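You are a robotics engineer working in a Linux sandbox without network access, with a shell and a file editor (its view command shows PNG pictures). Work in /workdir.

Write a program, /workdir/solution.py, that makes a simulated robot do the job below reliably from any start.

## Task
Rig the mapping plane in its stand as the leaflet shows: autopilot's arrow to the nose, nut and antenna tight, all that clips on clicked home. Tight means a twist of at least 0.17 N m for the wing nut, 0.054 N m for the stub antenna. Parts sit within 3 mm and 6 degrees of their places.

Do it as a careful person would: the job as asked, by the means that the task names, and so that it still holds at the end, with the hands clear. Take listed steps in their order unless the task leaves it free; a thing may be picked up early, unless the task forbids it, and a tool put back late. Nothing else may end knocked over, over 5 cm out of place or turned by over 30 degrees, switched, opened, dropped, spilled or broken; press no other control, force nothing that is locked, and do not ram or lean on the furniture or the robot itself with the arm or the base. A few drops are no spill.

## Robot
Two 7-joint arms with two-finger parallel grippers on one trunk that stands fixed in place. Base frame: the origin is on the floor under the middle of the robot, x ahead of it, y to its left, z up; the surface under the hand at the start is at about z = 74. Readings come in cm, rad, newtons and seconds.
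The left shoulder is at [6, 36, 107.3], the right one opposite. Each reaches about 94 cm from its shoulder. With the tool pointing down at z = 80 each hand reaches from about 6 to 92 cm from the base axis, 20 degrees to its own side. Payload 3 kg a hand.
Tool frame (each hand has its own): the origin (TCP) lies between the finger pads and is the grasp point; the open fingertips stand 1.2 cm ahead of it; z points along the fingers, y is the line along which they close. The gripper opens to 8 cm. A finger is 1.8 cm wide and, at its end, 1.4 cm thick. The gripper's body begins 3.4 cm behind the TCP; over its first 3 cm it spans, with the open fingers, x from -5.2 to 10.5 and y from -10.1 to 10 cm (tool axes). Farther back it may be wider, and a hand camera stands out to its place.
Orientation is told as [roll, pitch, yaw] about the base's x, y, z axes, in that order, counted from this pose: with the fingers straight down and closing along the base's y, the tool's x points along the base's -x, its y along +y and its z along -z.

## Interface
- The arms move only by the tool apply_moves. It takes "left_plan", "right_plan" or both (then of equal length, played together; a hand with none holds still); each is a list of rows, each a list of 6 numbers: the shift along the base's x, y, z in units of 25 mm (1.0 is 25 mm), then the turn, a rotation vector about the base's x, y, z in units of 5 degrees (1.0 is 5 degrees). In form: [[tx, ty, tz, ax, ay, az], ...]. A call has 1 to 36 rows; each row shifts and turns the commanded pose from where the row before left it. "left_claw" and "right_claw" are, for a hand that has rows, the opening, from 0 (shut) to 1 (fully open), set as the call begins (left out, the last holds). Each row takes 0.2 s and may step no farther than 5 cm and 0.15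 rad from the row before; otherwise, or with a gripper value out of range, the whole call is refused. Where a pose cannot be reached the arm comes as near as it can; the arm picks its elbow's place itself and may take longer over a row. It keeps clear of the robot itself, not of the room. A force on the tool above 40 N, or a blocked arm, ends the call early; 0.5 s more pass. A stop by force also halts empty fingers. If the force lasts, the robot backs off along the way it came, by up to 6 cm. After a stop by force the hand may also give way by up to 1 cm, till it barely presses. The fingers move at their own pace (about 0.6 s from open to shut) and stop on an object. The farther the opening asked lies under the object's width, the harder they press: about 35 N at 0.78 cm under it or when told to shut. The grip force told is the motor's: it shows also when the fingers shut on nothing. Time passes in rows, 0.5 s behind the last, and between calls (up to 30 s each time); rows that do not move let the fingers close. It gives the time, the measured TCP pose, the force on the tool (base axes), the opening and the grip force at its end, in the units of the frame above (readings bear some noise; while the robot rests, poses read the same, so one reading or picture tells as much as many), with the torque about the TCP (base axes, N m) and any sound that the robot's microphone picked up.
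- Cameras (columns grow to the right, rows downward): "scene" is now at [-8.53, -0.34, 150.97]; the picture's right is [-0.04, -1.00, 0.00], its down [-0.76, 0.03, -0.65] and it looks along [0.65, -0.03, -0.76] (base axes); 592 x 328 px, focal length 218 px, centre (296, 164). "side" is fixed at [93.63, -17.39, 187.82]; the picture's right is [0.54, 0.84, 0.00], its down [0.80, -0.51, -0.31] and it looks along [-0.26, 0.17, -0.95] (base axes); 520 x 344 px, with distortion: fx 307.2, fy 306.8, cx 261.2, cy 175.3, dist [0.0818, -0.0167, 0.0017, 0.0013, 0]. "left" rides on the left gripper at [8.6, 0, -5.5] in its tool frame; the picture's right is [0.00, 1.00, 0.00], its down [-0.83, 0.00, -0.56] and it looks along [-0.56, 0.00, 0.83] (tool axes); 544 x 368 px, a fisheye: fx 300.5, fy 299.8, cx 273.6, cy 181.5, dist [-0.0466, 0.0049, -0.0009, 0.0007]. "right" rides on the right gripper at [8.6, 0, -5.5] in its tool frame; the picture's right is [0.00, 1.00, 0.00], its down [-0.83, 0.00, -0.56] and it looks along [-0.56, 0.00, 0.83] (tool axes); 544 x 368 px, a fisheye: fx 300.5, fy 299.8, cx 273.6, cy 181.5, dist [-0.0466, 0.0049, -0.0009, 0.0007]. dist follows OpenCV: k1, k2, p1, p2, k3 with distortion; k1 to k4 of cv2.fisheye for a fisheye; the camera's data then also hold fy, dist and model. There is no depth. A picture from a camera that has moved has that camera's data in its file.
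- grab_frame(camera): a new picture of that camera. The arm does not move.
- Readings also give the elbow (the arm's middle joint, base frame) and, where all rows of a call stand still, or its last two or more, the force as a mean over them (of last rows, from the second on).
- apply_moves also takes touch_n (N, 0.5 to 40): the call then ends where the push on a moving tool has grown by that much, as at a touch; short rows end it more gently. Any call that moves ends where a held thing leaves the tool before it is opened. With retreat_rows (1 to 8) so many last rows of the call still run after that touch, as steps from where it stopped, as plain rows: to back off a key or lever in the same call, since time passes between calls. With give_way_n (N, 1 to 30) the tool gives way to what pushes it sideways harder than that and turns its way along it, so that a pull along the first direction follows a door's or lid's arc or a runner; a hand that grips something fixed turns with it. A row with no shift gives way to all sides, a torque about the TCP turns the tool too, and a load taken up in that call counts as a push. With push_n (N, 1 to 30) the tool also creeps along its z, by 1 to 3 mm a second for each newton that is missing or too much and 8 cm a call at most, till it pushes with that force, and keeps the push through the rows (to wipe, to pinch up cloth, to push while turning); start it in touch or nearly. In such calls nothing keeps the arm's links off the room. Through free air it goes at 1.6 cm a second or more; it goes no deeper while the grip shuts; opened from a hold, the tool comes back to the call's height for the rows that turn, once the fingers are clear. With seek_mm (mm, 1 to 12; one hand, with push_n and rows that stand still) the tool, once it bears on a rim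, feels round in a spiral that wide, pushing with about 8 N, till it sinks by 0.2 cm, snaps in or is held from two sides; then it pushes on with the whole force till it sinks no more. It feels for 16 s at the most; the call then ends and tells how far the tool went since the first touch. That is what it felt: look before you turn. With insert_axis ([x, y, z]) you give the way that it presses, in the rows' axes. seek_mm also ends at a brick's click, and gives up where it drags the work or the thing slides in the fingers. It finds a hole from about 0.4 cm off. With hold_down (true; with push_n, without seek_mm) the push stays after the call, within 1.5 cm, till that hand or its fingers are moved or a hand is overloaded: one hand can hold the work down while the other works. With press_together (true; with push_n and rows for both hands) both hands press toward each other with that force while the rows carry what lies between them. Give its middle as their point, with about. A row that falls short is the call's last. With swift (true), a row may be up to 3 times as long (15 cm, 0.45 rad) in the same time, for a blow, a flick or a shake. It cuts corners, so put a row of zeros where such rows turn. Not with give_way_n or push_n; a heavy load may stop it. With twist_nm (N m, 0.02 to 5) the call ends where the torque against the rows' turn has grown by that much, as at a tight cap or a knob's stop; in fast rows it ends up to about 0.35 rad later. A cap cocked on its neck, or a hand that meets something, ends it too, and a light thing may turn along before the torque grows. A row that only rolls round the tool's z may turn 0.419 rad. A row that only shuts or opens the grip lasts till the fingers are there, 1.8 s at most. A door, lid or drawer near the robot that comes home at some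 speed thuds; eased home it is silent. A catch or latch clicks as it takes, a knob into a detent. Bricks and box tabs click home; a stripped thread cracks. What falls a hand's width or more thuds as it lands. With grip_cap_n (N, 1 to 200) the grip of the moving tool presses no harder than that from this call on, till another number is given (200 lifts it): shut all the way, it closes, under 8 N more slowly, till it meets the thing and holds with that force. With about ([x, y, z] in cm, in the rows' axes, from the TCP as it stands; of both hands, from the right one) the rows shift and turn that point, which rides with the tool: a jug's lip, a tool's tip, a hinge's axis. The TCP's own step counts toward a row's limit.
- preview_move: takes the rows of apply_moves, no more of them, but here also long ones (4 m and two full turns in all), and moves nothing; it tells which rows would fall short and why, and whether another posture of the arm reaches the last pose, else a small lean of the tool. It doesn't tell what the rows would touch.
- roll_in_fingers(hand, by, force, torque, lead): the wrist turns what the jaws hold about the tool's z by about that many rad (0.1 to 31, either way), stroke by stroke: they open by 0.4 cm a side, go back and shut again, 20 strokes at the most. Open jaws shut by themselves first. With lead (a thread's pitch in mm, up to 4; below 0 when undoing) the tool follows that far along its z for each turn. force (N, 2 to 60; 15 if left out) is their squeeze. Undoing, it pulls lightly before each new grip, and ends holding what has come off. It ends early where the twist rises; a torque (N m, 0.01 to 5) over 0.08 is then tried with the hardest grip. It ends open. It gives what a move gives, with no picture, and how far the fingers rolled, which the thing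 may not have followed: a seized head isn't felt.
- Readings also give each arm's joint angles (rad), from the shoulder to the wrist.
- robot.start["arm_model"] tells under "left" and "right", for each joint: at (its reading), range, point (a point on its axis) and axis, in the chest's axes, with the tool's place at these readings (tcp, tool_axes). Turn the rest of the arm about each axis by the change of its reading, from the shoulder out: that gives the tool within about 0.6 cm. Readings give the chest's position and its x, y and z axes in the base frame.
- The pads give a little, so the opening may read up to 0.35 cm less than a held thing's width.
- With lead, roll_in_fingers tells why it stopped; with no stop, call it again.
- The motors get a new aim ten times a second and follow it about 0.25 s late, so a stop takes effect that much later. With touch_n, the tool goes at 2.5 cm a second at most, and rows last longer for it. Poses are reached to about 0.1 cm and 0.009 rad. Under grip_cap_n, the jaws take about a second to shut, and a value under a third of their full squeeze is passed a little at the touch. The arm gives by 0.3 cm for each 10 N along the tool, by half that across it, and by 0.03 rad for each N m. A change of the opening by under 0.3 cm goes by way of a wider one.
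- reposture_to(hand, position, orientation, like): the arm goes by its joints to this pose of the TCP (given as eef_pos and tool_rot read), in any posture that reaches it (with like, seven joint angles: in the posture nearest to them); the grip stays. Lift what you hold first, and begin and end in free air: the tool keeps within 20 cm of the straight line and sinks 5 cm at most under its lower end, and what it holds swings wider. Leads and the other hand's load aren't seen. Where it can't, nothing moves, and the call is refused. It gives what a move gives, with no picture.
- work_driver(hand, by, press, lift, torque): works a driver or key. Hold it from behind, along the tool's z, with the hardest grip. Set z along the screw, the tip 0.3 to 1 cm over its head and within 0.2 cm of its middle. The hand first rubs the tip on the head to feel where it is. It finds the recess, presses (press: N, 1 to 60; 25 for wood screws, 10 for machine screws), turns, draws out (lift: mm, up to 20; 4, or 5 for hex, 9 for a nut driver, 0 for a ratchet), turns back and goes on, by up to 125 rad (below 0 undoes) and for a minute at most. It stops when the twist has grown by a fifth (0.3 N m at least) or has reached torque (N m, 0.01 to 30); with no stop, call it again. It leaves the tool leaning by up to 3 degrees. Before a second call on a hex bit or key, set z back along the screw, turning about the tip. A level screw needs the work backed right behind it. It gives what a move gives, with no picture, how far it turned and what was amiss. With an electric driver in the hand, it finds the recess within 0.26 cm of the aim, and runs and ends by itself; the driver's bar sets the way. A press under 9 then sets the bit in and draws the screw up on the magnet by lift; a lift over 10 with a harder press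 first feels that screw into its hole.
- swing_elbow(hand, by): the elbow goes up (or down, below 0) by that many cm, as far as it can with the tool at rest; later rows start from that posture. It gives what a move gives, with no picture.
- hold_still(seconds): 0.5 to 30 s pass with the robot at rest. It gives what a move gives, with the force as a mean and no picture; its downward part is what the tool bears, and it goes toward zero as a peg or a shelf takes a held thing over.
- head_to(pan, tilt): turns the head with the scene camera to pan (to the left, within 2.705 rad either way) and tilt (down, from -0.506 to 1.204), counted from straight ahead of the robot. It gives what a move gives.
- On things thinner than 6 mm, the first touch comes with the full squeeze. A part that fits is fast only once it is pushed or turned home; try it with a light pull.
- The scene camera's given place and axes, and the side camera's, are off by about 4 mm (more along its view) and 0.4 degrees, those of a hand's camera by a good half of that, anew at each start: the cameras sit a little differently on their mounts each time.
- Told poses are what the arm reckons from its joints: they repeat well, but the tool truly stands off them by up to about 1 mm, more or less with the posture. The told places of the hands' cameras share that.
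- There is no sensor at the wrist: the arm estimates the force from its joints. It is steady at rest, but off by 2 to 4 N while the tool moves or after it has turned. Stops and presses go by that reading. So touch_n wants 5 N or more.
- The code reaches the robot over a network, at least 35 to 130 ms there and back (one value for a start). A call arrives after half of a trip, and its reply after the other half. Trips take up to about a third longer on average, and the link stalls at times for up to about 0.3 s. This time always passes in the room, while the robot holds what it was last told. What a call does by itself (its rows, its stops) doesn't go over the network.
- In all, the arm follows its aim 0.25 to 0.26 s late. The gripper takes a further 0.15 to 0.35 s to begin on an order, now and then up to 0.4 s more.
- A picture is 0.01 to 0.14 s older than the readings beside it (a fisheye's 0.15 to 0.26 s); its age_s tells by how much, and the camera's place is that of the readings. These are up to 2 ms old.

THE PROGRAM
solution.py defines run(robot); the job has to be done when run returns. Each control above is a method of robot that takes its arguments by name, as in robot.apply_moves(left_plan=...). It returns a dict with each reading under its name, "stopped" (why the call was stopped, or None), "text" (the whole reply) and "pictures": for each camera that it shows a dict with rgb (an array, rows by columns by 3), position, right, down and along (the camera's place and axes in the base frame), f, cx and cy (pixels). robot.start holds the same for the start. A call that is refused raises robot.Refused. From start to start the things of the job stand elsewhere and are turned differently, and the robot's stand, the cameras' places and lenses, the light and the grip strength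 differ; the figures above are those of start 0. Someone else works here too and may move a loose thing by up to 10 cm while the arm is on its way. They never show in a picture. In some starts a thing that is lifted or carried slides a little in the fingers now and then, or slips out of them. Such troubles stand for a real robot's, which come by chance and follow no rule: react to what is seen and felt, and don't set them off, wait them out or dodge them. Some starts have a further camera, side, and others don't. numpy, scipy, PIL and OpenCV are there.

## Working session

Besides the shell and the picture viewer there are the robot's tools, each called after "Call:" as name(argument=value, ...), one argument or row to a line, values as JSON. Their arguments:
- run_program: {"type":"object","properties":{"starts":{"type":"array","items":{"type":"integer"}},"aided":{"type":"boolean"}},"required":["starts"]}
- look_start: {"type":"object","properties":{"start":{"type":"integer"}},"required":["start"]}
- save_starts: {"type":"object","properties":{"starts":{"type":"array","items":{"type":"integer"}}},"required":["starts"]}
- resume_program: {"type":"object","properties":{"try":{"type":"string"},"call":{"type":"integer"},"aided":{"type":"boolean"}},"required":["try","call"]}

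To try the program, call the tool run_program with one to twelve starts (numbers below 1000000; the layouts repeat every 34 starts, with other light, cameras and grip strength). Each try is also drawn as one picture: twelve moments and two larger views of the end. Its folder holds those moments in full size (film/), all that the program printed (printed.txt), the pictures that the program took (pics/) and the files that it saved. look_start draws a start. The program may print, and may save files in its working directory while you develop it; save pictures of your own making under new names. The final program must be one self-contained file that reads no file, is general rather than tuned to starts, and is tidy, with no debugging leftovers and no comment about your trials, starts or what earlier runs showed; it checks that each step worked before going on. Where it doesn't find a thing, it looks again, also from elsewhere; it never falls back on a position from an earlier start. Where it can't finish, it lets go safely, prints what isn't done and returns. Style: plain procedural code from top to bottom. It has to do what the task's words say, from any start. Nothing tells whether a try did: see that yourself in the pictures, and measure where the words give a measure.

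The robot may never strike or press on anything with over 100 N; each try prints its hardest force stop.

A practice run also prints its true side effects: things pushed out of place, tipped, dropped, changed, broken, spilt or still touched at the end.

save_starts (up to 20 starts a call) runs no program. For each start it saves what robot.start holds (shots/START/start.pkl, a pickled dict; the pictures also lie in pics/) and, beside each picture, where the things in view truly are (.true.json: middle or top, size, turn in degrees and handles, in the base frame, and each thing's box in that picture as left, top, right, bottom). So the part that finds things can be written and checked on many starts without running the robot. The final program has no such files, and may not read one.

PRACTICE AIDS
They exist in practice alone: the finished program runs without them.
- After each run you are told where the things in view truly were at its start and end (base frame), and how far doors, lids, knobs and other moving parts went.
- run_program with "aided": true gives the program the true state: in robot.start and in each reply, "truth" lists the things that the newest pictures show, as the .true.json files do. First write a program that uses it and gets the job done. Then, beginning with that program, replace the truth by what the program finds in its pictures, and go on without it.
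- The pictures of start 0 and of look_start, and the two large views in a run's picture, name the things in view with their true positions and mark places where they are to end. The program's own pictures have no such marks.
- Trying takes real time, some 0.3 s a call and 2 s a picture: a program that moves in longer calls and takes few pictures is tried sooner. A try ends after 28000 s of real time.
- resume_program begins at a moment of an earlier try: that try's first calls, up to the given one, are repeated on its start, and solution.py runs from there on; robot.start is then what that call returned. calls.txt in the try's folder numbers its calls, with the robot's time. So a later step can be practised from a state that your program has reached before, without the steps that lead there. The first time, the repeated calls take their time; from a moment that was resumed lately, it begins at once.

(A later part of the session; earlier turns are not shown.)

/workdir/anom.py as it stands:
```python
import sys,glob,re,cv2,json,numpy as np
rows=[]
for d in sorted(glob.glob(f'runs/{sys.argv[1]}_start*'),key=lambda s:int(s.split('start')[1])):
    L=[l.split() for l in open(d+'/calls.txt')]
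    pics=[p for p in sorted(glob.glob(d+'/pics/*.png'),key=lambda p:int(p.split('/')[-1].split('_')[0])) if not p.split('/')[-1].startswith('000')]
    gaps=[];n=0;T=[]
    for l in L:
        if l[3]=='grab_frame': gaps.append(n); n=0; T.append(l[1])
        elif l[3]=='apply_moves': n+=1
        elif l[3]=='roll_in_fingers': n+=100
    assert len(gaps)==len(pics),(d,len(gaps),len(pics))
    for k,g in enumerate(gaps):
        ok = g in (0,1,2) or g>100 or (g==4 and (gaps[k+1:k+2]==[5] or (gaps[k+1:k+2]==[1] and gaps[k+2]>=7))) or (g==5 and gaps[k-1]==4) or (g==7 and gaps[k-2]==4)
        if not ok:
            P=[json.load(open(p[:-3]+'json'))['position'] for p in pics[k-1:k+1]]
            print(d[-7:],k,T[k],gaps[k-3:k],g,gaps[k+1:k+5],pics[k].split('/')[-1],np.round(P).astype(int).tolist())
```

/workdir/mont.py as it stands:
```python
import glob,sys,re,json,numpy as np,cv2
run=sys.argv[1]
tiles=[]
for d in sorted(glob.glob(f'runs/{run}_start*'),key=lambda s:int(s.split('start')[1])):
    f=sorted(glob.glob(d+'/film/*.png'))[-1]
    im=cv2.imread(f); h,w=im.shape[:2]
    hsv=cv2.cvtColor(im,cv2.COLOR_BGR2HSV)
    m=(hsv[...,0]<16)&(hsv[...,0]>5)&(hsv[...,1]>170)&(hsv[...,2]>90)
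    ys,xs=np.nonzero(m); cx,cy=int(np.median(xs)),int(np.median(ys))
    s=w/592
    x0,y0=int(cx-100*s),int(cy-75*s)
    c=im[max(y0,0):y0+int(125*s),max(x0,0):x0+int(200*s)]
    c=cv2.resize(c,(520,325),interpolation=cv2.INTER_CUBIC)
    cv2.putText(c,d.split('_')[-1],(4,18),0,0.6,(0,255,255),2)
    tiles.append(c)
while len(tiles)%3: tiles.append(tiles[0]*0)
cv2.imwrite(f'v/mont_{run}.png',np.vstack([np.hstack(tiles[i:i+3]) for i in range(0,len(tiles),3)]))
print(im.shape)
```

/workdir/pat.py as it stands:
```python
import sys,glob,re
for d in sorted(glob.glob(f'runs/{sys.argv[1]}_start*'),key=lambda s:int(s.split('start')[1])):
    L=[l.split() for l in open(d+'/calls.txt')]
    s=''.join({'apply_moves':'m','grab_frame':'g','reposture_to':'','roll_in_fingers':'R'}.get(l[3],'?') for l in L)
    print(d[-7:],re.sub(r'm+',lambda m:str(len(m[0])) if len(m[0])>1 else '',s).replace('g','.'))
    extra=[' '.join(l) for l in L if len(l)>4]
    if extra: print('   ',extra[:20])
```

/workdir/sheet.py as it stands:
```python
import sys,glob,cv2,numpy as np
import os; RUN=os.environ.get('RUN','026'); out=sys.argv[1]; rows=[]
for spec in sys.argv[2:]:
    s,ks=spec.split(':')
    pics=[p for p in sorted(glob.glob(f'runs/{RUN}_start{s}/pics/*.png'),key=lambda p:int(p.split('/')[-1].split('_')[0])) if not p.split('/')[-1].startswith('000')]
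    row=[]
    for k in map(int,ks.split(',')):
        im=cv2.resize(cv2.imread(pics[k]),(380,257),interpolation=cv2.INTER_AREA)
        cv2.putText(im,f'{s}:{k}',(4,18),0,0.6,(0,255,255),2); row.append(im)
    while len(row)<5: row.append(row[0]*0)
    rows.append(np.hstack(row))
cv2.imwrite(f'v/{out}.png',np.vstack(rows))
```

Call:
run_program(
  starts=[107,222,224,204,103,104,105,108,109,110,111,113],
)

```text
start 107: the program ran to its end; ended at 1174 s after 556 calls; force stops 0; side effects: none; picture: runs/038_start107/film.png
truly, at the start (base frame, cm): plane battery middle [39.9, 30.3, 75.7], turned -53.0 degrees; mapping camera middle [34.0, 14.8, 75.7], turned -151.0 degrees; autopilot middle [36.4, 23.0, 75.6], turned 178.0 degrees; red-banded wing middle [45.1, -38.6, 76.0], turned -17.0 degrees; wing servo middle [54.9, 17.2, 75.4], turned 11.0 degrees; green-banded wing middle [42.2, 58.8, 76.0], turned -46.0 degrees; wing servo middle [55.0, 26.6, 75.4], turned -94.0 degrees; wing clamp middle [64.3, 17.2, 74.4], turned -146.0 degrees; tailplane middle [65.6, -29.8, 74.4], turned 81.0 degrees; bay hatch middle [64.8, 43.5, 75.6], turned -99.0 degrees; gps puck middle [42.4, 16.3, 74.7], turned -137.0 degrees; wing nut middle [42.5, 40.1, 74.7], turned 26.0 degrees; tail fin middle [81.0, -19.0, 78.1], turned -152.0 degrees; stub antenna middle [61.3, -3.0, 77.0], turned 8.0 degrees; motor pod middle [30.1, -8.2, 75.7], turned -116.0 degrees; motor pod middle [45.1, -17.6, 75.7], turned 131.0 degrees
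truly, at the end (base frame, cm): plane battery middle [34.8, 5.1, 80.1], turned -90.0 degrees; mapping camera middle [39.6, 5.1, 80.1], turned 90.0 degrees; autopilot middle [43.2, 5.1, 80.0], turned -90.0 degrees; red-banded wing middle [50.4, -9.2, 83.7], turned -90.0 degrees; wing servo middle [49.7, -11.5, 85.3], turned -90.0 degrees; green-banded wing middle [50.5, 19.2, 83.7], turned -90.0 degrees; wing servo middle [49.9, 21.5, 85.3], turned -90.0 degrees; wing clamp middle [50.5, 5.0, 84.2], turned -90.0 degrees; tailplane middle [66.4, 5.0, 82.4], turned -90.0 degrees; bay hatch middle [38.4, 5.0, 81.9], turned -90.0 degrees; gps puck middle [38.4, 5.0, 83.4], turned -122.0 degrees; wing nut middle [50.4, 5.0, 85.3], turned -149.0 degrees; tail fin middle [66.7, 5.0, 86.9], turned -90.0 degrees; stub antenna middle [58.2, 5.0, 85.8], turned -19.0 degrees; motor pod middle [48.1, 14.2, 85.6], turned -90.0 degrees; motor pod middle [48.1, -4.2, 85.6], turned -90.0 degrees
The plane is rigged.

start 222: the program ran to its end; ended at 1306 s after 613 calls; force stops 0; side effects: none; picture: runs/038_start222/film.png
truly, at the start (base frame, cm): plane battery middle [77.4, 30.9, 75.7], turned -156.0 degrees; mapping camera middle [47.1, 18.1, 75.7], turned 55.0 degrees; autopilot middle [64.5, 31.7, 75.6], turned 25.0 degrees; red-banded wing middle [73.1, -46.6, 76.1], turned 13.0 degrees; wing servo middle [55.1, 8.4, 75.4], turned -88.0 degrees; green-banded wing middle [74.7, 44.7, 76.5], turned -171.0 degrees; wing servo middle [61.3, 25.1, 75.4], turned 3.0 degrees; wing clamp middle [61.3, 17.7, 74.4], turned -10.0 degrees; tailplane middle [88.7, -21.8, 74.4], turned -92.0 degrees; bay hatch middle [93.1, 24.7, 75.6], turned -74.0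 degrees; gps puck middle [49.2, 27.1, 74.7], turned 160.0 degrees; wing nut middle [77.5, 13.0, 74.7], turned 127.0 degrees; tail fin middle [61.2, -16.2, 78.1], turned 179.0 degrees; stub antenna middle [66.4, -9.5, 77.0], turned 55.0 degrees; motor pod middle [52.2, -12.1, 75.7], turned 97.0 degrees; motor pod middle [60.0, -27.8, 75.7], turned -158.0 degrees
truly, at the end (base frame, cm): plane battery middle [54.8, 0.0, 80.1], turned 90.0 degrees; mapping camera middle [59.7, 0.0, 80.1], turned 90.0 degrees; autopilot middle [63.2, 0.0, 80.0], turned -90.0 degrees; red-banded wing middle [70.5, -14.2, 83.7], turned -90.0 degrees; wing servo middle [69.9, -16.5, 85.3], turned -90.0 degrees; green-banded wing middle [70.7, 14.3, 83.7], turned -90.0 degrees; wing servo middle [70.1, 16.6, 85.3], turned -91.0 degrees; wing clamp middle [70.6, 0.1, 84.2], turned -90.0 degrees; tailplane middle [86.5, 0.0, 82.4], turned -90.0 degrees; bay hatch middle [58.6, 0.0, 81.9], turned -90.0 degrees; gps puck middle [58.6, 0.0, 83.4], turned 91.0 degrees; wing nut middle [70.6, 0.0, 85.3], turned 96.0 degrees; tail fin middle [86.8, 0.0, 86.9], turned -90.0 degrees; stub antenna middle [78.4, 0.0, 85.8], turned 30.0 degrees; motor pod middle [68.3, 9.3, 85.6], turned -90.0 degrees; motor pod middle [68.2, -9.2, 85.6], turned -90.0 degrees
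The plane is rigged.

start 224: the program ran to its end; ended at 1354 s after 653 calls; force stops 0; side effects: none; picture: runs/038_start224/film.png
truly, at the start (base frame, cm): plane battery middle [58.6, 4.8, 75.7], turned 19.0 degrees; mapping camera middle [56.6, 20.6, 75.7], turned 23.0 degrees; autopilot middle [77.9, 19.9, 75.6], turned 47.0 degrees; red-banded wing middle [63.0, -53.7, 75.1], turned 160.0 degrees; wing servo middle [64.2, -19.6, 75.4], turned -37.0 degrees; green-banded wing middle [57.1, 45.4, 76.2], turned -114.0 degrees; wing servo middle [50.8, 2.7, 75.4], turned 100.0 degrees; wing clamp middle [87.6, 15.7, 74.4], turned -21.0 degrees; tailplane middle [91.0, -37.6, 74.4], turned -91.0 degrees; bay hatch middle [86.0, 33.9, 75.6], turned -42.0 degrees; gps puck middle [48.6, 9.7, 74.7], turned -46.0 degrees; wing nut middle [63.9, 12.5, 74.7], turned -120.0 degrees; tail fin middle [65.5, -35.0, 78.1], turned -30.0 degrees; stub antenna middle [88.2, -17.4, 77.0], turned 119.0 degrees; motor pod middle [53.5, -18.7, 75.7], turned -74.0 degrees; motor pod middle [52.1, -32.0, 75.7], turned -89.0 degrees
truly, at the end (base frame, cm): plane battery middle [54.9, -5.0, 80.1], turned -90.0 degrees; autopilot middle [63.2, -5.0, 80.0], turned -90.0 degrees; red-banded wing middle [70.6, -19.2, 83.7], turned -90.0 degrees; wing servo middle [70.0, -21.5, 85.3], turned -90.0 degrees; green-banded wing middle [70.5, 9.3, 83.7], turned -90.0 degrees; wing servo middle [69.9, 11.5, 85.3], turned -90.0 degrees; wing clamp middle [70.6, -4.9, 84.2], turned -90.0 degrees; tailplane middle [86.6, -5.0, 82.4], turned -90.0 degrees; bay hatch middle [58.6, -5.0, 81.9], turned -90.0 degrees; gps puck middle [58.6, -5.0, 83.4], turned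 -57.0 degrees; wing nut middle [70.6, -5.0, 85.3], turned -7.0 degrees; tail fin middle [86.8, -4.9, 86.9], turned -90.0 degrees; stub antenna middle [78.4, -4.9, 85.8], turned -173.0 degrees; motor pod middle [68.2, 4.2, 85.6], turned -90.0 degrees; motor pod middle [68.2, -14.2, 85.6], turned -90.0 degrees; winglet middle [70.2, 21.6, 86.7], turned -90.0 degrees
The plane is rigged.

start 204: the program ran to its end; ended at 1176 s after 540 calls; force stops 0; side effects: none; picture: runs/038_start204/film.png
truly, at the start (base frame, cm): plane battery middle [50.7, 21.4, 75.7], turned -116.0 degrees; mapping camera middle [47.4, 30.7, 75.7], turned -39.0 degrees; autopilot middle [38.3, 31.4, 75.6], turned 179.0 degrees; red-banded wing middle [55.5, -41.6, 75.9], turned -161.0 degrees; wing servo middle [63.1, 43.6, 75.4], turned 111.0 degrees; green-banded wing middle [71.9, 51.0, 76.2], turned -1.0 degrees; wing servo middle [70.4, 32.8, 75.4], turned -147.0 degrees; wing clamp middle [81.4, 44.7, 74.4], turned -145.0 degrees; tailplane middle [87.2, -25.7, 74.4], turned 38.0 degrees; bay hatch middle [72.7, 22.4, 75.6], turned -95.0 degrees; gps puck middle [41.9, 36.6, 74.7], turned 3.0 degrees; wing nut middle [77.0, 30.3, 74.8], turned -60.0 degrees; tail fin middle [52.3, -2.6, 78.1], turned -97.0 degrees; stub antenna middle [52.4, 1.4, 77.0], turned 23.0 degrees; motor pod middle [40.0, -2.9, 75.7], turned 35.0 degrees; motor pod middle [45.7, -18.5, 75.7], turned -140.0 degrees
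truly, at the end (base frame, cm): plane battery middle [44.8, 10.1, 80.1], turned -90.0 degrees; mapping camera middle [49.5, 10.0, 80.1], turned -90.0 degrees; autopilot middle [53.2, 10.0, 80.0], turned -90.0 degrees; red-banded wing middle [60.6, -4.2, 83.7], turned -90.0 degrees; wing servo middle [59.8, 26.5, 85.3], turned 90.0 degrees; green-banded wing middle [60.4, 24.3, 83.7], turned -90.0 degrees; wing servo middle [59.9, -6.4, 85.3], turned -90.0 degrees; wing clamp middle [60.5, 10.1, 84.2], turned -90.0 degrees; tailplane middle [76.4, 10.1, 82.4], turned -90.0 degrees; bay hatch middle [48.4, 10.1, 81.9], turned -90.0 degrees; gps puck middle [48.4, 10.1, 83.4], turned 109.0 degrees; wing nut middle [60.4, 10.1, 85.3], turned -145.0 degrees; tail fin middle [76.7, 10.1, 86.9], turned -90.0 degrees; stub antenna middle [68.2, 10.1, 85.8], turned 17.0 degrees; motor pod middle [58.1, 19.3, 85.6], turned -90.0 degrees; motor pod middle [58.2, 0.8, 85.6], turned -89.0 degrees
The plane is rigged.

start 103: the program ran to its end; ended at 1277 s after 586 calls; force stops 0; side effects: none; picture: runs/038_start103/film.png
truly, at the start (base frame, cm): plane battery middle [39.4, 27.8, 75.7], turned 30.0 degrees; mapping camera middle [52.4, 20.3, 75.7], turned -76.0 degrees; autopilot middle [44.2, 6.8, 75.6], turned 10.0 degrees; red-banded wing middle [61.4, -56.1, 76.3], turned -123.0 degrees; wing servo middle [69.4, 10.6, 75.4], turned 124.0 degrees; green-banded wing middle [79.6, 41.1, 76.1], turned -169.0 degrees; wing servo middle [49.5, 29.8, 75.4], turned -97.0 degrees; wing clamp middle [79.2, 11.6, 74.4], turned 171.0 degrees; tailplane middle [78.3, -30.7, 74.4], turned -85.0 degrees; bay hatch middle [69.1, 21.9, 75.6],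 turned 15.0 degrees; gps puck middle [48.6, 12.6, 74.7], turned -85.0 degrees; wing nut middle [69.8, 5.0, 74.7], turned 76.0 degrees; tail fin middle [61.1, -34.9, 78.1], turned -78.0 degrees; stub antenna middle [65.4, -14.3, 77.0], turned -149.0 degrees; motor pod middle [40.5, -16.3, 75.7], turned 54.0 degrees; motor pod middle [42.0, -35.2, 75.7], turned -86.0 degrees
truly, at the end (base frame, cm): plane battery middle [44.8, -4.9, 80.1], turned 90.0 degrees; mapping camera middle [49.7, -4.9, 80.1], turned 90.0 degrees; autopilot middle [53.2, -5.0, 80.0], turned -90.0 degrees; red-banded wing middle [60.6, -19.2, 83.7], turned -90.0 degrees; wing servo middle [60.0, -21.4, 85.3], turned 90.0 degrees; green-banded wing middle [60.6, 9.3, 83.7], turned -90.0 degrees; wing servo middle [60.1, 11.5, 85.3], turned -90.0 degrees; wing clamp middle [60.6, -4.9, 84.2], turned 90.0 degrees; tailplane middle [76.5, -5.0, 82.4], turned -90.0 degrees; bay hatch middle [48.6, -4.9, 81.9], turned -90.0 degrees; gps puck middle [48.6, -4.9, 83.4], turned -119.0 degrees; wing nut middle [60.6, -5.0, 85.3], turned 31.0 degrees; tail fin middle [76.8, -5.0, 86.9], turned -90.0 degrees; stub antenna middle [68.4, -5.0, 85.8], turned -119.0 degrees; motor pod middle [58.3, 4.3, 85.6], turned -91.0 degrees; motor pod middle [58.2, -14.1, 85.6], turned -90.0 degrees
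The plane is rigged.

start 104: the program ran to its end; ended at 1548 s after 732 calls; force stops 0; side effects: none; picture: runs/038_start104/film.png
truly, at the start (base frame, cm): plane battery middle [57.9, 14.0, 75.7], turned 76.0 degrees; mapping camera middle [54.5, 6.6, 75.7], turned 131.0 degrees; autopilot middle [42.3, 29.2, 75.6], turned -15.0 degrees; red-banded wing middle [53.1, -49.4, 76.3], turned 17.0 degrees; wing servo middle [70.8, -11.8, 75.4], turned 129.0 degrees; green-banded wing middle [82.2, 34.0, 76.2], turned 168.0 degrees; wing servo middle [57.8, 44.1, 75.4], turned -16.0 degrees; wing clamp middle [84.5, 14.0, 74.4], turned 0.0 degrees; tailplane middle [83.7, -40.3, 74.4], turned 81.0 degrees; bay hatch middle [70.9, 11.9, 75.6], turned -176.0 degrees; gps puck middle [57.3, 25.3, 74.7], turned 139.0 degrees; wing nut middle [77.6, 32.8, 74.8], turned 50.0 degrees; tail fin middle [84.7, -11.4, 78.1], turned 89.0 degrees; stub antenna middle [62.4, -24.1, 77.0], turned 135.0 degrees; motor pod middle [50.0, -16.6, 75.7], turned 12.0 degrees; motor pod middle [48.3, -31.5, 75.7], turned -90.0 degrees
truly, at the end (base frame, cm): plane battery middle [49.7, -4.9, 80.1], turned 90.0 degrees; mapping camera middle [54.5, -4.9, 80.1], turned -90.0 degrees; autopilot middle [58.1, -4.9, 80.0], turned -90.0 degrees; red-banded wing middle [65.5, -19.1, 83.7], turned -90.0 degrees; wing servo middle [64.9, -21.4, 85.3], turned 90.0 degrees; green-banded wing middle [65.4, 9.4, 83.7], turned -90.0 degrees; wing servo middle [64.9, 11.6, 85.3], turned -90.0 degrees; wing clamp middle [65.5, -4.9, 84.2], turned -90.0 degrees; tailplane middle [81.5, -4.9, 82.4], turned -90.0 degrees; bay hatch middle [53.4, -4.9, 81.9], turned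 90.0 degrees; gps puck middle [53.4, -4.9, 83.4], turned 99.0 degrees; wing nut middle [65.4, -4.9, 85.3], turned -7.0 degrees; tail fin middle [81.7, -4.9, 86.9], turned -89.0 degrees; stub antenna middle [73.2, -4.9, 85.8], turned 172.0 degrees; motor pod middle [63.1, 4.3, 85.6], turned -90.0 degrees; motor pod middle [63.1, -14.1, 85.6], turned -90.0 degrees
The plane is rigged.

start 105: the program ran to its end; ended at 1160 s after 546 calls; force stops 0; side effects: none; picture: runs/038_start105/film.png
truly, at the start (base frame, cm): plane battery middle [45.0, 17.6, 75.7], turned -84.0 degrees; mapping camera middle [65.7, 23.2, 75.7], turned 92.0 degrees; autopilot middle [45.5, 23.0, 75.6], turned -93.0 degrees; red-banded wing middle [53.6, -53.2, 75.9], turned -58.0 degrees; wing servo middle [50.3, 10.3, 75.4], turned 62.0 degrees; green-banded wing middle [40.5, 46.2, 75.9], turned -169.0 degrees; wing servo middle [36.8, 18.4, 75.4], turned 8.0 degrees; wing clamp middle [73.3, 26.2, 74.4], turned 164.0 degrees; tailplane middle [74.9, -21.9, 74.4], turned -90.0 degrees; bay hatch middle [68.2, 46.2, 75.6], turned -100.0 degrees; gps puck middle [40.3, 28.9, 74.7], turned -60.0 degrees; wing nut middle [63.9, 28.2, 74.7], turned -7.0 degrees; tail fin middle [83.9, -29.5, 78.1], turned -58.0 degrees; stub antenna middle [58.0, -31.0, 77.0], turned 119.0 degrees; motor pod middle [32.2, -13.3, 75.7], turned 160.0 degrees; motor pod middle [45.4, -28.2, 75.7], turned 18.0 degrees
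truly, at the end (base frame, cm): plane battery middle [39.8, 0.0, 80.1], turned -90.0 degrees; mapping camera middle [44.6, 0.0, 80.1], turned 90.0 degrees; red-banded wing middle [55.5, -14.3, 83.7], turned -90.0 degrees; wing servo middle [54.9, -16.6, 85.3], turned -90.0 degrees; green-banded wing middle [55.7, 14.2, 83.7], turned -91.0 degrees; wing servo middle [55.2, 16.5, 85.3], turned -91.0 degrees; wing clamp middle [55.5, 0.0, 84.2], turned 89.0 degrees; tailplane middle [71.5, -0.1, 82.4], turned -90.0 degrees; bay hatch middle [43.5, 0.0, 81.9], turned -90.0 degrees; gps puck middle [43.5, 0.0, 83.4], turned -90.0 degrees; wing nut middle [55.5, 0.0, 85.3], turned -57.0 degrees; tail fin middle [71.7, -0.1, 86.9], turned -91.0 degrees; stub antenna middle [63.3, -0.1, 85.8], turned -171.0 degrees; motor pod middle [53.3, 9.2, 85.6], turned -91.0 degrees; motor pod middle [53.1, -9.2, 85.6], turned -90.0 degrees; winglet middle [55.6, 26.6, 86.7], turned -91.0 degrees
The plane is rigged.

start 108: the program ran to its end; ended at 1222 s after 559 calls; force stops 0; side effects: none; picture: runs/038_start108/film.png
truly, at the start (base frame, cm): plane battery middle [40.8, 10.3, 75.7], turned -35.0 degrees; mapping camera middle [80.8, 19.4, 75.7], turned -132.0 degrees; autopilot middle [49.1, 15.2, 75.6], turned -160.0 degrees; red-banded wing middle [52.0, -53.0, 76.5], turned 124.0 degrees; wing servo middle [63.8, 18.8, 75.4], turned 144.0 degrees; green-banded wing middle [45.5, 42.5, 76.4], turned 91.0 degrees; wing servo middle [34.9, 27.4, 75.4], turned -140.0 degrees; wing clamp middle [71.3, 13.8, 74.4], turned -147.0 degrees; tailplane middle [78.6, -40.2, 74.4], turned 122.0 degrees; bay hatch middle [75.5, 32.7, 75.6], turned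 63.0 degrees; gps puck middle [41.9, 24.5, 74.7], turned -68.0 degrees; wing nut middle [72.9, 45.9, 74.7], turned -65.0 degrees; tail fin middle [48.2, -8.8, 78.1], turned -47.0 degrees; stub antenna middle [71.9, -11.2, 77.0], turned -71.0 degrees; motor pod middle [38.9, -13.2, 75.7], turned 0.0 degrees; motor pod middle [45.4, -25.2, 75.7], turned -85.0 degrees
truly, at the end (base frame, cm): plane battery middle [44.8, 0.1, 80.1], turned -90.0 degrees; mapping camera middle [49.6, 0.0, 80.1], turned -90.0 degrees; autopilot middle [53.2, 0.1, 80.0], turned -90.0 degrees; red-banded wing middle [60.6, -14.2, 83.7], turned -90.0 degrees; wing servo middle [60.0, -16.4, 85.3], turned -90.0 degrees; green-banded wing middle [60.4, 14.3, 83.7], turned -90.0 degrees; wing servo middle [59.8, 16.5, 85.3], turned -89.0 degrees; wing clamp middle [60.5, 0.1, 84.2], turned -90.0 degrees; tailplane middle [76.5, 0.1, 82.4], turned -90.0 degrees; bay hatch middle [48.5, 0.1, 81.9], turned 90.0 degrees; gps puck middle [48.5, 0.1, 83.4], turned -67.0 degrees; wing nut middle [60.5, 0.1, 85.3], turned -179.0 degrees; tail fin middle [76.7, 0.1, 86.9], turned -90.0 degrees; stub antenna middle [68.3, 0.1, 85.8], turned -95.0 degrees; motor pod middle [58.1, 9.2, 85.6], turned -90.0 degrees; motor pod middle [58.2, -9.1, 85.6], turned -89.0 degrees
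The plane is rigged.

start 109: the program ran to its end; ended at 1913 s after 854 calls; force stops 0; side effects: none; picture: runs/038_start109/film.png
truly, at the start (base frame, cm): plane battery middle [47.9, 8.4, 75.7], turned -165.0 degrees; mapping camera middle [71.5, 5.7, 75.7], turned 76.0 degrees; autopilot middle [55.4, 14.8, 75.6], turned 164.0 degrees; red-banded wing middle [65.0, -50.6, 76.7], turned 141.0 degrees; wing servo middle [76.3, 6.4, 75.4], turned 92.0 degrees; green-banded wing middle [57.6, 36.1, 76.6], turned -106.0 degrees; wing servo middle [49.9, -13.2, 75.4], turned -106.0 degrees; wing clamp middle [76.4, 16.4, 74.4], turned 128.0 degrees; tailplane middle [89.0, -33.5, 74.4], turned 29.0 degrees; bay hatch middle [90.8, 31.3, 75.6], turned 133.0 degrees; wing nut middle [57.0, 5.2, 74.7], turned 3.0 degrees; tail fin middle [78.0, -14.0, 78.1], turned -27.0 degrees; stub antenna middle [47.5, -31.4, 77.0], turned -19.0 degrees; motor pod middle [59.9, -19.3, 75.7], turned -103.0 degrees; motor pod middle [44.5, -21.8, 75.7], turned 105.0 degrees; winglet middle [72.7, -21.2, 76.7], turned -114.0 degrees
truly, at the end (base frame, cm): plane battery middle [49.9, -5.0, 80.1], turned -90.0 degrees; mapping camera middle [54.7, -5.0, 80.1], turned 90.0 degrees; autopilot middle [58.3, -5.0, 80.0], turned -90.0 degrees; red-banded wing middle [65.5, -19.3, 83.7], turned -90.0 degrees; wing servo middle [64.9, 11.4, 85.3], turned 90.0 degrees; green-banded wing middle [65.5, 9.2, 83.7], turned -90.0 degrees; wing servo middle [64.9, -21.6, 85.3], turned -90.0 degrees; wing clamp middle [65.5, -5.0, 84.2], turned 90.0 degrees; tailplane middle [81.6, -5.1, 82.4], turned -90.0 degrees; bay hatch middle [53.6, -5.0, 81.9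], turned 90.0 degrees; gps puck middle [53.6, -5.0, 83.4], turned -54.0 degrees; wing nut middle [65.6, -5.0, 85.3], turned -61.0 degrees; tail fin middle [81.8, -5.1, 86.9], turned -90.0 degrees; stub antenna middle [73.4, -5.0, 85.8], turned -19.0 degrees; motor pod middle [63.2, -14.3, 85.6], turned -89.0 degrees; motor pod middle [63.1, 4.2, 85.6], turned -90.0 degrees
The plane is rigged.

start 110: the program ran to its end; ended at 1091 s after 539 calls; force stops 0; side effects: none; picture: runs/038_start110/film.png
truly, at the start (base frame, cm): plane battery middle [48.8, 23.1, 75.7], turned -88.0 degrees; mapping camera middle [47.0, 3.4, 75.7], turned 128.0 degrees; autopilot middle [51.6, 11.0, 75.6], turned 53.0 degrees; red-banded wing middle [48.9, -52.4, 76.1], turned 28.0 degrees; wing servo middle [46.8, 13.4, 75.4], turned 59.0 degrees; green-banded wing middle [64.4, 41.6, 76.2], turned -36.0 degrees; wing servo middle [54.0, 4.2, 75.4], turned -56.0 degrees; wing clamp middle [74.6, 19.2, 74.4], turned -149.0 degrees; tailplane middle [72.5, -37.5, 74.4], turned -75.0 degrees; bay hatch middle [75.3, 8.7, 75.6], turned -103.0 degrees; gps puck middle [39.5, 30.0, 74.7], turned -12.0 degrees; wing nut middle [66.8, 17.9, 74.7], turned -81.0 degrees; tail fin middle [66.2, -15.0, 78.1], turned 138.0 degrees; stub antenna middle [52.6, -32.4, 77.0], turned 95.0 degrees; motor pod middle [41.1, -18.2, 75.7], turned 109.0 degrees; motor pod middle [54.9, -22.0, 75.7], turned 87.0 degrees
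truly, at the end (base frame, cm): plane battery middle [44.8, -5.0, 80.1], turned -90.0 degrees; mapping camera middle [49.7, -5.0, 80.1], turned 90.0 degrees; autopilot middle [53.2, -4.9, 80.0], turned -90.0 degrees; red-banded wing middle [60.6, -19.2, 83.7], turned -90.0 degrees; wing servo middle [60.1, 11.5, 85.3], turned 90.0 degrees; green-banded wing middle [60.6, 9.3, 83.7], turned -90.0 degrees; wing servo middle [60.0, -21.5, 85.3], turned -90.0 degrees; wing clamp middle [60.5, -5.0, 84.2], turned -90.0 degrees; tailplane middle [76.6, -5.1, 82.4], turned -90.0 degrees; bay hatch middle [48.5, -5.0, 81.9], turned -90.0 degrees; gps puck middle [48.5, -5.0, 83.4], turned -99.0 degrees; wing nut middle [60.5, -5.0, 85.3], turned -150.0 degrees; tail fin middle [76.7, -5.0, 86.9], turned -90.0 degrees; stub antenna middle [68.3, -5.0, 85.8], turned 170.0 degrees; motor pod middle [58.2, 4.2, 85.6], turned -90.0 degrees; motor pod middle [58.2, -14.2, 85.6], turned -90.0 degrees
The plane is rigged.

start 111: the program ran to its end; ended at 1308 s after 583 calls; force stops 0; side effects: none; picture: runs/038_start111/film.png
truly, at the start (base frame, cm): plane battery middle [60.8, 32.1, 75.7], turned 158.0 degrees; mapping camera middle [46.4, 21.7, 75.7], turned -112.0 degrees; autopilot middle [38.6, 29.4, 75.6], turned 165.0 degrees; red-banded wing middle [46.9, -38.7, 76.1], turned -85.0 degrees; wing servo middle [45.7, -2.6, 75.4], turned 145.0 degrees; green-banded wing middle [50.1, 49.5, 75.6], turned 87.0 degrees; wing servo middle [74.7, 27.0, 75.4], turned -92.0 degrees; wing clamp middle [62.6, 21.6, 74.4], turned -113.0 degrees; tailplane middle [84.7, -20.1, 74.4], turned 176.0 degrees; bay hatch middle [68.8, 46.1, 75.6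], turned -172.0 degrees; gps puck middle [35.6, 17.9, 74.7], turned 5.0 degrees; wing nut middle [64.3, -0.7, 74.7], turned 27.0 degrees; tail fin middle [64.3, -22.1, 78.1], turned -82.0 degrees; stub antenna middle [46.6, -8.3, 77.0], turned 110.0 degrees; motor pod middle [32.6, -2.7, 75.7], turned 164.0 degrees; motor pod middle [40.3, -17.0, 75.7], turned -99.0 degrees
truly, at the end (base frame, cm): plane battery middle [39.8, 10.0, 80.1], turned 90.0 degrees; mapping camera middle [44.6, 10.0, 80.1], turned -90.0 degrees; autopilot middle [48.2, 10.0, 80.0], turned -90.0 degrees; red-banded wing middle [55.4, -4.2, 83.7], turned -90.0 degrees; wing servo middle [54.8, -6.5, 85.3], turned 90.0 degrees; green-banded wing middle [55.5, 24.2, 83.7], turned -90.0 degrees; wing servo middle [54.8, 26.4, 85.3], turned -90.0 degrees; wing clamp middle [55.5, 10.0, 84.2], turned -90.0 degrees; tailplane middle [71.5, 9.9, 82.4], turned -90.0 degrees; bay hatch middle [43.5, 10.0, 81.9], turned 90.0 degrees; gps puck middle [43.5, 10.0, 83.4], turned -9.0 degrees; wing nut middle [55.5, 10.0, 85.3], turned 20.0 degrees; tail fin middle [71.7, 9.9, 86.9], turned -90.0 degrees; stub antenna middle [63.3, 10.0, 85.8], turned 166.0 degrees; motor pod middle [53.1, 19.2, 85.6], turned -90.0 degrees; motor pod middle [53.1, 0.8, 85.6], turned -90.0 degrees
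The plane is rigged.

start 113: the program ran to its end; ended at 1412 s after 663 calls; force stops 0; side effects: none; picture: runs/038_start113/film.png
truly, at the start (base frame, cm): plane battery middle [49.0, 11.7, 75.7], turned -6.0 degrees; mapping camera middle [68.5, 5.6, 75.7], turned 116.0 degrees; autopilot middle [70.4, 22.4, 75.6], turned 170.0 degrees; red-banded wing middle [51.0, -49.5, 76.2], turned -8.0 degrees; wing servo middle [54.1, 20.2, 75.4], turned -159.0 degrees; green-banded wing middle [72.4, 36.9, 76.1], turned -11.0 degrees; wing servo middle [44.7, 26.8, 75.4], turned 156.0 degrees; wing clamp middle [71.3, -13.7, 74.4], turned -95.0 degrees; tailplane middle [80.0, -22.6, 74.4], turned -94.0 degrees; bay hatch middle [77.4, 19.1, 75.6], turned -2.0 degrees; gps puck middle [58.5, 47.6, 74.7], turned 68.0 degrees; wing nut middle [74.7, 5.7, 74.7], turned 82.0 degrees; tail fin middle [85.1, -43.4, 78.1], turned -21.0 degrees; stub antenna middle [63.6, -17.1, 77.0], turned -111.0 degrees; motor pod middle [40.8, -22.3, 75.7], turned -122.0 degrees; motor pod middle [56.4, -28.7, 75.7], turned 160.0 degrees
truly, at the end (base frame, cm): plane battery middle [44.8, -4.9, 80.1], turned -90.0 degrees; mapping camera middle [49.6, -4.9, 80.1], turned 90.0 degrees; autopilot middle [53.2, -4.9, 80.0], turned -90.0 degrees; red-banded wing middle [60.5, -19.2, 83.7], turned -90.0 degrees; wing servo middle [59.8, -21.4, 85.3], turned 90.0 degrees; green-banded wing middle [60.6, 9.3, 83.7], turned -91.0 degrees; wing servo middle [60.0, 11.6, 85.3], turned 89.0 degrees; wing clamp middle [60.4, -4.9, 84.2], turned -90.0 degrees; tailplane middle [76.5, -4.9, 82.4], turned -90.0 degrees; bay hatch middle [48.4, -4.9, 81.9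], turned -90.0 degrees; gps puck middle [48.4, -4.9, 83.4], turned -31.0 degrees; wing nut middle [60.4, -4.9, 85.3], turned 53.0 degrees; tail fin middle [76.7, -5.0, 86.9], turned -90.0 degrees; stub antenna middle [68.2, -4.9, 85.8], turned 10.0 degrees; motor pod middle [58.2, 4.3, 85.6], turned -90.0 degrees; motor pod middle [58.1, -14.2, 85.6], turned -89.0 degrees
The plane is rigged.
```

```bash
cd /workdir && cp solution.py final_038.py && python mont.py 038; python pat.py 038; python anom.py 038 | awk '{print $1,$2,$3,$4,$5,$6,$7,$8,$9,$10,$11}' | grep -vE "\[1, 4, 1\] 8 |\[4, 1, 7\] [34] \[1, 4"
```

```text
(400, 640, 3)
tart103 ............2..4..7...4..7...4..7.2..4..7.2..4..7.2..4.5...4.5.3..4..7.2..4.5.2..4.5...4.5...4.5...4..7.2..4.5...4..7...4..3RRR4R2...4..7.2..4..7.2..6.5...4..7.2..4..7.2..4..7.2..4..8.8.8.8.5.3..6..7...4..7...4..7...4..3RR4R2.
tart104 ............2..4..7...7...3......4.7..........7.......2..4.7.......4..7.2..4..7.2..4.6.......2..4..7...4..7...4..7........2..4.5...4.5...4.5...7....2.....4.7.......6..7.2..4.5...7...2...2.2..13...4..7...4..3RRR4R2...4..7.2..4..7...4..7...4..7.2..4..7.2..4..7...4.5...4..7...6..7...4..3R4R2.
tart105 ............2..4..7...3.........4..7.2..4..7...4.5..4...2..4..7...4..7...4.5...4..10.2..4.5.2..6.5.2..4.5...4..10.2..4..10...4..4RRR4R2.2..4..7...4..7.2..4..7...4..7...4..7.2..4..7...4.5...4..7...4..7...4.5...4..4R4R2.
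tart107 ............2..4..7.2..4..7...4..7.2..4.5.......4..7.4..4..7.2..4.4.........4.5.......4.5...4..7...4.5.2..4.5...4.5...4..7.2..4..7...4.5...4..3RRR4R2...4..7...4..7...4..7...4..7...4..7.2..4..8...4..7...4..7...4..3RR4R2.
tart108 ............2..4..8.7.2..4..7.2..4..7.2..4..6.8.2..9.....3....3.........4..7.2..4.5...4.5...4..8.7.2..4.5...4.5...4..7.2..4..7...4..3RRR4R2.2..4..7...4..8.2..4..7...4..7.2..4.5.2..4..7.2..4..7...4..10.2..4..7.2..4..3R4R2.
tart109 ............2..4..7.2..4.5...4..7...4..7...4..7.2..4.5..3........................2....4...2......3...........3....2.......2......2...2....2.......2..4.5..........4..7...4.5.2..4.5.2..7.........10...4.5.......4..7.2..4.5...4.5...4.5...4..7.2..6..7.2..4..3RRR4R2.2..4.5.......4..7...4.5.2..4..7.2..4..7.2..4..7.2..4..7.2..4..7...4.5...4..7...4..7...4..3R4R2.
tart110 ............2..4..7.2..4.5...4..7...4..7.2..4..7...4..7...4.5...4.5.2..4.5.2..4..7.2..4.5...4.5...4.5...6..7.2..4..7...4..3RRR4R2.2..4..7...4..7.2..4..7.2..4..7...4.5.2..4..7.2..4..7...4..7...4..7...4.5...4..3RR4R2.
tart111 ............2..4.5...4..7.2..4..7.2..4..7...4..7.2..4..7.2..4.5...4..7.2..10...3.........4.5...4.5...4..7.2..6.........4..7.2..4..3RRR4R2.2..4..7.2..4..7.2..4..7...4..7...4.5...6..7.2..4..7...4..7...4..7.2..4.5...4..3R4R4R4R4R4R2.
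tart113 ............2..7.........4.5...4..7.2..4..7...7..7.2..11...4.5.......9.2..4..8.8.8...6...3......4..7.2..4.5.2..4..7.2..4.5...4.5...4.5...4.5...4..9...4..7.2..4.5...4..3RRR4R2.2..4..8...4..7.2..6.........4..7.2..4..7...4..7...4..7...4..8...4..7...4..3RR4R2.
tart204 ............2..4..7...4..7...4..7...4..7...4..7...4.5...4..7...4.5.2..4.5...4.5...4..7.2..4..7...4..4RRR4R2...4..7...4..7...4..7...4.5...4..7...4..7.2..4..8.8.8.6.5.3..4..7...4.5...4..7.2..4..8.2..4..3R4R4R2.
tart222 ............2..4.5...4..7...4..7...4..7.2..10.2..4..7...4..7...4.5...4.5...4..7.2..4.5...4.5...4.5...6.5.2..4.5.2..4..7.2..4.5...4..7.3..4..3RRR4R2...4.5...4..7.2..4.5...4.5...4..7.4..4.5...4..7.2..4..7.2..4..7.2..4..7.3..5..6...4..7.2..4..3RR4R2.
tart224 ............2..4..7...4..7.2..4..7...4..7.2..4..7.2..4..7.2..10...4.5...4.5...7....3.....4.5...4..7.2..4.5...6.........4..7.2..4.5...4..3RRR4R2...4.5.2..4..7.2..4..7...4.5.2..4.5.......4..7.2..4..7...4.7.....2..4..7.2..4..7...4.5...7..7...4..7...4.5...4..3R4R2.
tart103 45 258.6 [1, 4, 5] 3 [1, 4, 1, 7]
tart103 97 801.4 [7, 2, 1] 6 [5, 1, 1, 4]
tart103 98 810.8 [2, 1, 6] 5 [1, 1, 4, 1]
tart103 119 979.8 [4, 1, 8] 8 [8, 8, 5, 3]
tart103 120 1006.5 [1, 8, 8] 8 [8, 5, 3, 1]
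tart103 121 1034.7 [8, 8, 8] 8 [5, 3, 1, 6]
tart103 122 1043.1 [8, 8, 8] 5 [3, 1, 6, 1]
tart103 123 1052.3 [8, 8, 5] 3 [1, 6, 1, 7]
tart103 125 1063.9 [5, 3, 1] 6 [1, 7, 1, 1]
tart103 127 1077.3 [1, 6, 1] 7 [1, 1, 4, 1]
tart104 19 70.9 [7, 1, 1] 7 [1, 1, 3, 1]
tart104 22 91.1 [7, 1, 1] 3 [1, 1, 1, 1]
tart104 28 122.1 [1, 1, 1] 4 [7, 1, 1, 1]
tart104 29 133.9 [1, 1, 4] 7 [1, 1, 1, 1]
tart104 39 191.7 [1, 1, 1] 7 [1, 1, 1, 1]
tart104 48 248.1 [1, 2, 1] 4 [7, 1, 1, 1]
tart104 49 259.8 [2, 1, 4] 7 [1, 1, 1, 1]
tart104 66 360.4 [7, 2, 1] 4 [6, 1, 1, 1]
tart104 67 376.3 [2, 1, 4] 6 [1, 1, 1, 1]
tart104 110 664.2 [5, 1, 1] 7 [1, 1, 1, 2]
tart104 119 724.0 [1, 1, 1] 4 [7, 1, 1, 1]
tart104 120 738.1 [1, 1, 4] 7 [1, 1, 1, 1]
tart104 127 778.2 [1, 1, 1] 6 [1, 7, 2, 1]
tart104 129 793.2 [1, 6, 1] 7 [2, 1, 4, 5]
tart104 136 842.3 [5, 1, 1] 7 [1, 1, 2, 1]
tart104 145 921.3 [2, 2, 1] 13 [1, 1, 4, 1]
tart104 197 1412.0 [7, 1, 1] 6 [1, 7, 1, 1]
tart104 199 1425.1 [1, 6, 1] 7 [1, 1, 4, 1]
tart105 19 61.1 [7, 1, 1] 3 [1, 1, 1, 1]
tart105 41 201.9 [4, 5, 1] 4 [1, 1, 2, 1]
tart105 62 345.1 [1, 4, 1] 10 [2, 1, 4, 5]
tart105 69 396.6 [5, 2, 1] 6 [5, 2, 1, 4]
tart105 70 405.2 [2, 1, 6] 5 [2, 1, 4, 5]
tart105 79 479.1 [1, 4, 1] 10 [2, 1, 4, 1]
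tart105 84 533.9 [1, 4, 1] 10 [1, 1, 4, 1]
tart107 47 261.5 [7, 2, 1] 4 [4, 1, 1, 1]
tart107 48 275.6 [2, 1, 4] 4 [1, 1, 1, 1]
tart108 17 81.3 [4, 1, 8] 7 [2, 1, 4, 1]
tart108 30 173.6 [7, 2, 1] 4 [1, 6, 8, 2]
tart108 32 188.8 [1, 4, 1] 6 [8, 2, 1, 9]
tart108 33 204.5 [4, 1, 6] 8 [2, 1, 9, 1]
tart108 36 234.2 [8, 2, 1] 9 [1, 1, 1, 1]
tart108 41 264.5 [1, 1, 1] 3 [1, 1, 1, 3]
tart108 45 284.3 [1, 1, 1] 3 [1, 1, 1, 1]
tart108 70 457.7 [4, 1, 8] 7 [2, 1, 4, 5]
tart108 132 1064.3 [1, 4, 1] 10 [2, 1, 4, 1]
tart109 41 218.8 [4, 5, 1] 3 [1, 1, 1, 1]
tart109 69 380.9 [1, 1, 1] 4 [1, 1, 2, 1]
tart109 78 431.2 [1, 1, 1] 3 [1, 1, 1, 1]
tart109 89 499.6 [1, 1, 1] 3 [1, 1, 1, 2]
tart109 146 880.7 [5, 2, 1] 7 [1, 1, 1, 1]
tart109 155 959.8 [1, 1, 1] 10 [1, 1, 4, 5]
tart109 188 1168.3 [7, 2, 1] 6 [1, 7, 2, 1]
tart109 190 1183.2 [1, 6, 1] 7 [2, 1, 4, 1]
tart110 72 407.4 [5, 1, 1] 6 [1, 7, 2, 1]
tart110 74 422.1 [1, 6, 1] 7 [2, 1, 4, 1]
tart111 52 325.4 [7, 2, 1] 10 [1, 1, 3, 1]
tart111 55 346.4 [10, 1, 1] 3 [1, 1, 1, 1]
tart111 77 491.9 [7, 2, 1] 6 [1, 1, 1, 1]
tart111 120 936.0 [5, 1, 1] 6 [1, 7, 2, 1]
tart111 122 948.5 [1, 6, 1] 7 [2, 1, 4, 1]
tart113 14 46.7 [0, 2, 1] 7 [1, 1, 1, 1]
tart113 37 187.4 [7, 1, 1] 7 [1, 7, 2, 1]
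tart113 39 201.4 [1, 7, 1] 7 [2, 1, 11, 1]
tart113 42 240.7 [7, 2, 1] 11 [1, 1, 4, 5]
tart113 53 310.1 [1, 1, 1] 9 [2, 1, 4, 1]
tart113 59 390.4 [4, 1, 8] 8 [8, 1, 1, 6]
tart113 60 404.8 [1, 8, 8] 8 [1, 1, 6, 1]
tart113 63 425.9 [8, 1, 1] 6 [1, 1, 3, 1]
tart113 66 443.1 [6, 1, 1] 3 [1, 1, 1, 1]
tart113 104 686.4 [1, 4, 1] 9 [1, 1, 4, 1]
tart113 131 1037.8 [7, 2, 1] 6 [1, 1, 1, 1]
tart204 107 836.2 [4, 1, 8] 8 [8, 6, 5, 3]
tart204 108 862.6 [1, 8, 8] 8 [6, 5, 3, 1]
tart204 109 875.0 [8, 8, 8] 6 [5, 3, 1, 4]
tart204 110 883.0 [8, 8, 6] 5 [3, 1, 4, 1]
tart204 111 893.8 [8, 6, 5] 3 [1, 4, 1, 7]
tart222 33 173.3 [7, 2, 1] 10 [2, 1, 4, 1]
tart222 71 434.4 [5, 1, 1] 6 [5, 2, 1, 4]
tart222 72 443.7 [1, 1, 6] 5 [2, 1, 4, 5]
tart222 142 1088.2 [4, 1, 7] 3 [1, 5, 1, 6]
tart222 144 1103.9 [7, 3, 1] 5 [1, 6, 1, 1]
tart222 146 1119.3 [1, 5, 1] 6 [1, 1, 4, 1]
tart224 44 254.8 [7, 2, 1] 10 [1, 1, 4, 5]
tart224 55 327.7 [5, 1, 1] 7 [1, 1, 1, 3]
tart224 59 349.6 [1, 1, 1] 3 [1, 1, 1, 1]
tart224 77 465.4 [5, 1, 1] 6 [1, 1, 1, 1]
tart224 136 999.9 [7, 1, 1] 4 [7, 1, 1, 1]
tart224 137 1013.1 [1, 1, 4] 7 [1, 1, 1, 1]
tart224 158 1163.8 [5, 1, 1] 7 [1, 7, 1, 1]
tart224 160 1180.7 [1, 7, 1] 7 [1, 1, 4, 1]
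```

View /workdir/v/mont_038.png

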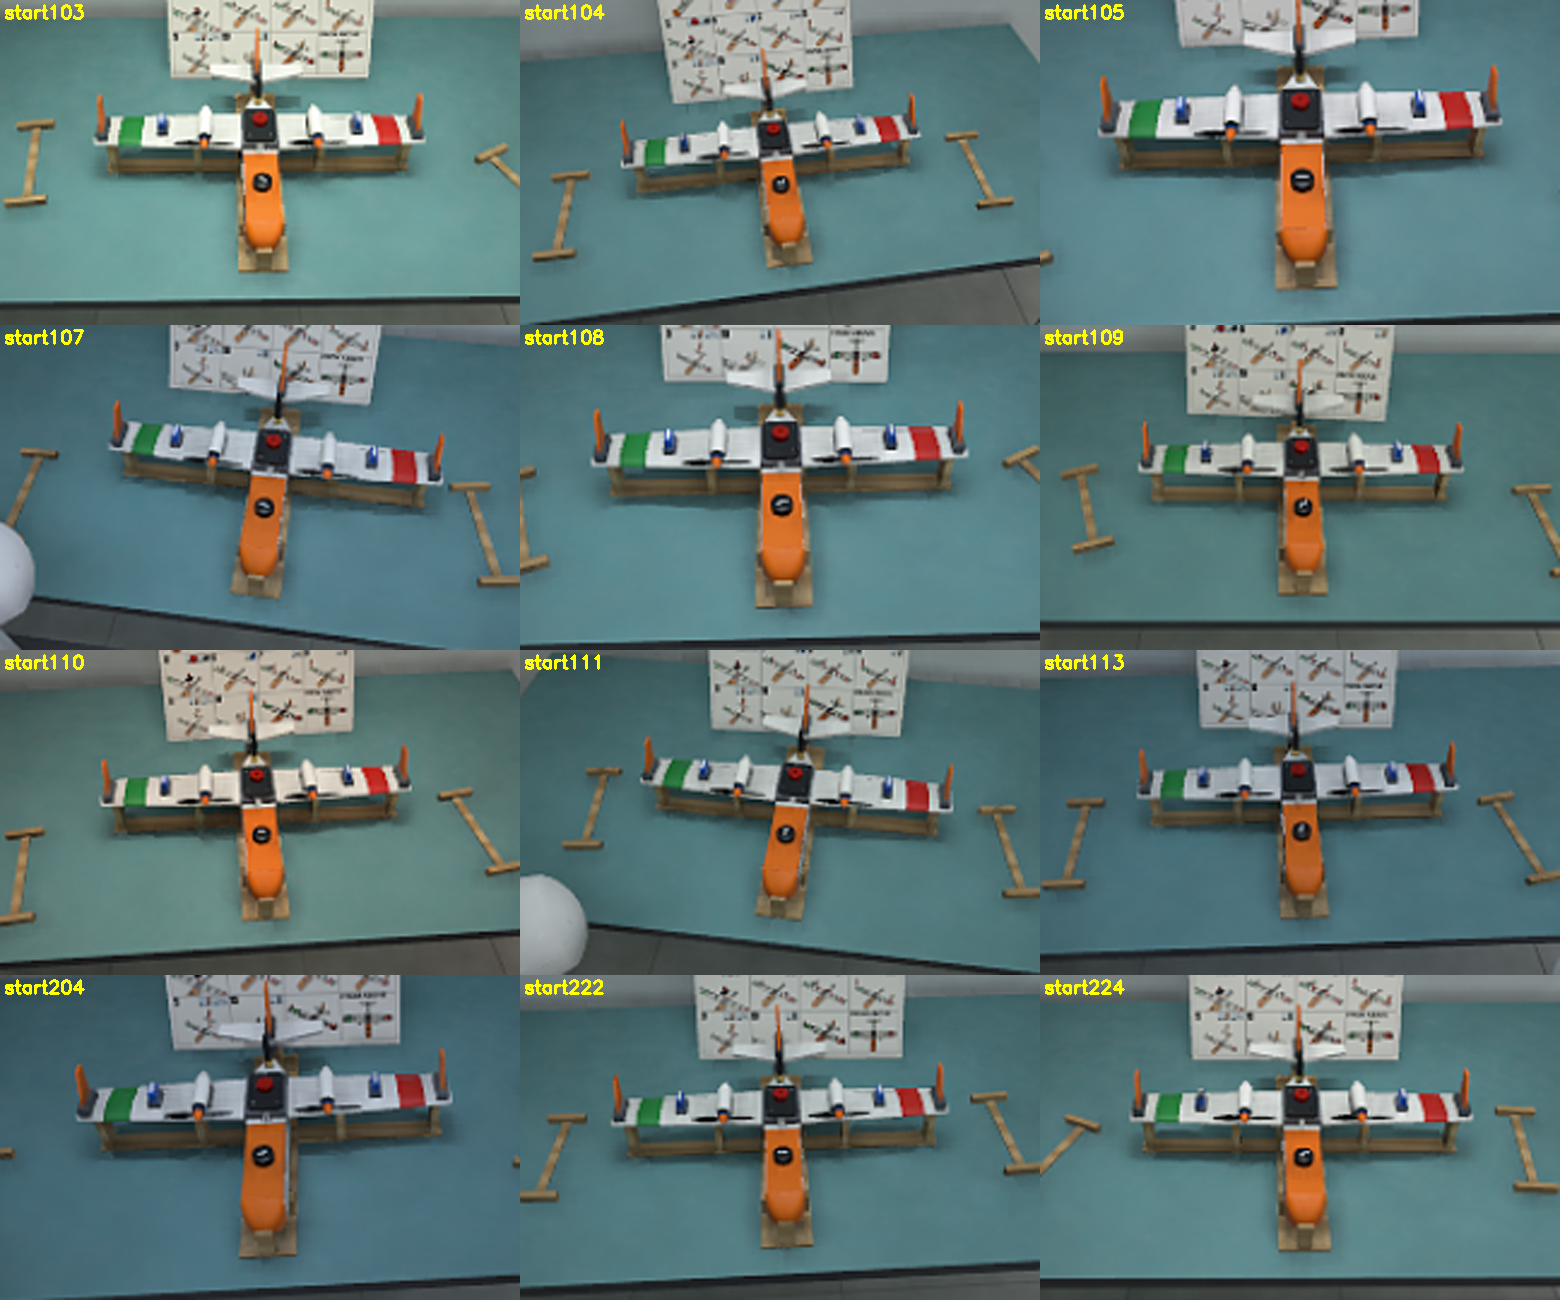

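```bash
cd /workdir && export RUN=038 && python sheet.py a1 104:18,19,21,22,27 104:28,29,38,39,47 104:48,49,65,66,67 104:109,110,118,119,120 && python sheet.py a2 104:135,136,141,144,145 107:45,46,47,48,51 108:29,31,33,35,36 108:40,41,44,45,53 && python sheet.py a3 105:34,35,36,41,42 224:20,21,26,54,55 224:76,77,135,136,137 111:54,55,76,77,80 && python sheet.py a4 113:13,14,58,62,63 113:65,66,130,131,134 109:145,146,154,155,160 103:117,118,119,120,121 && python sheet.py a5 109:68,69,77,78,88 109:89,100,106,113,121 204:105,106,107,108,109
```

```text
(no output)
```

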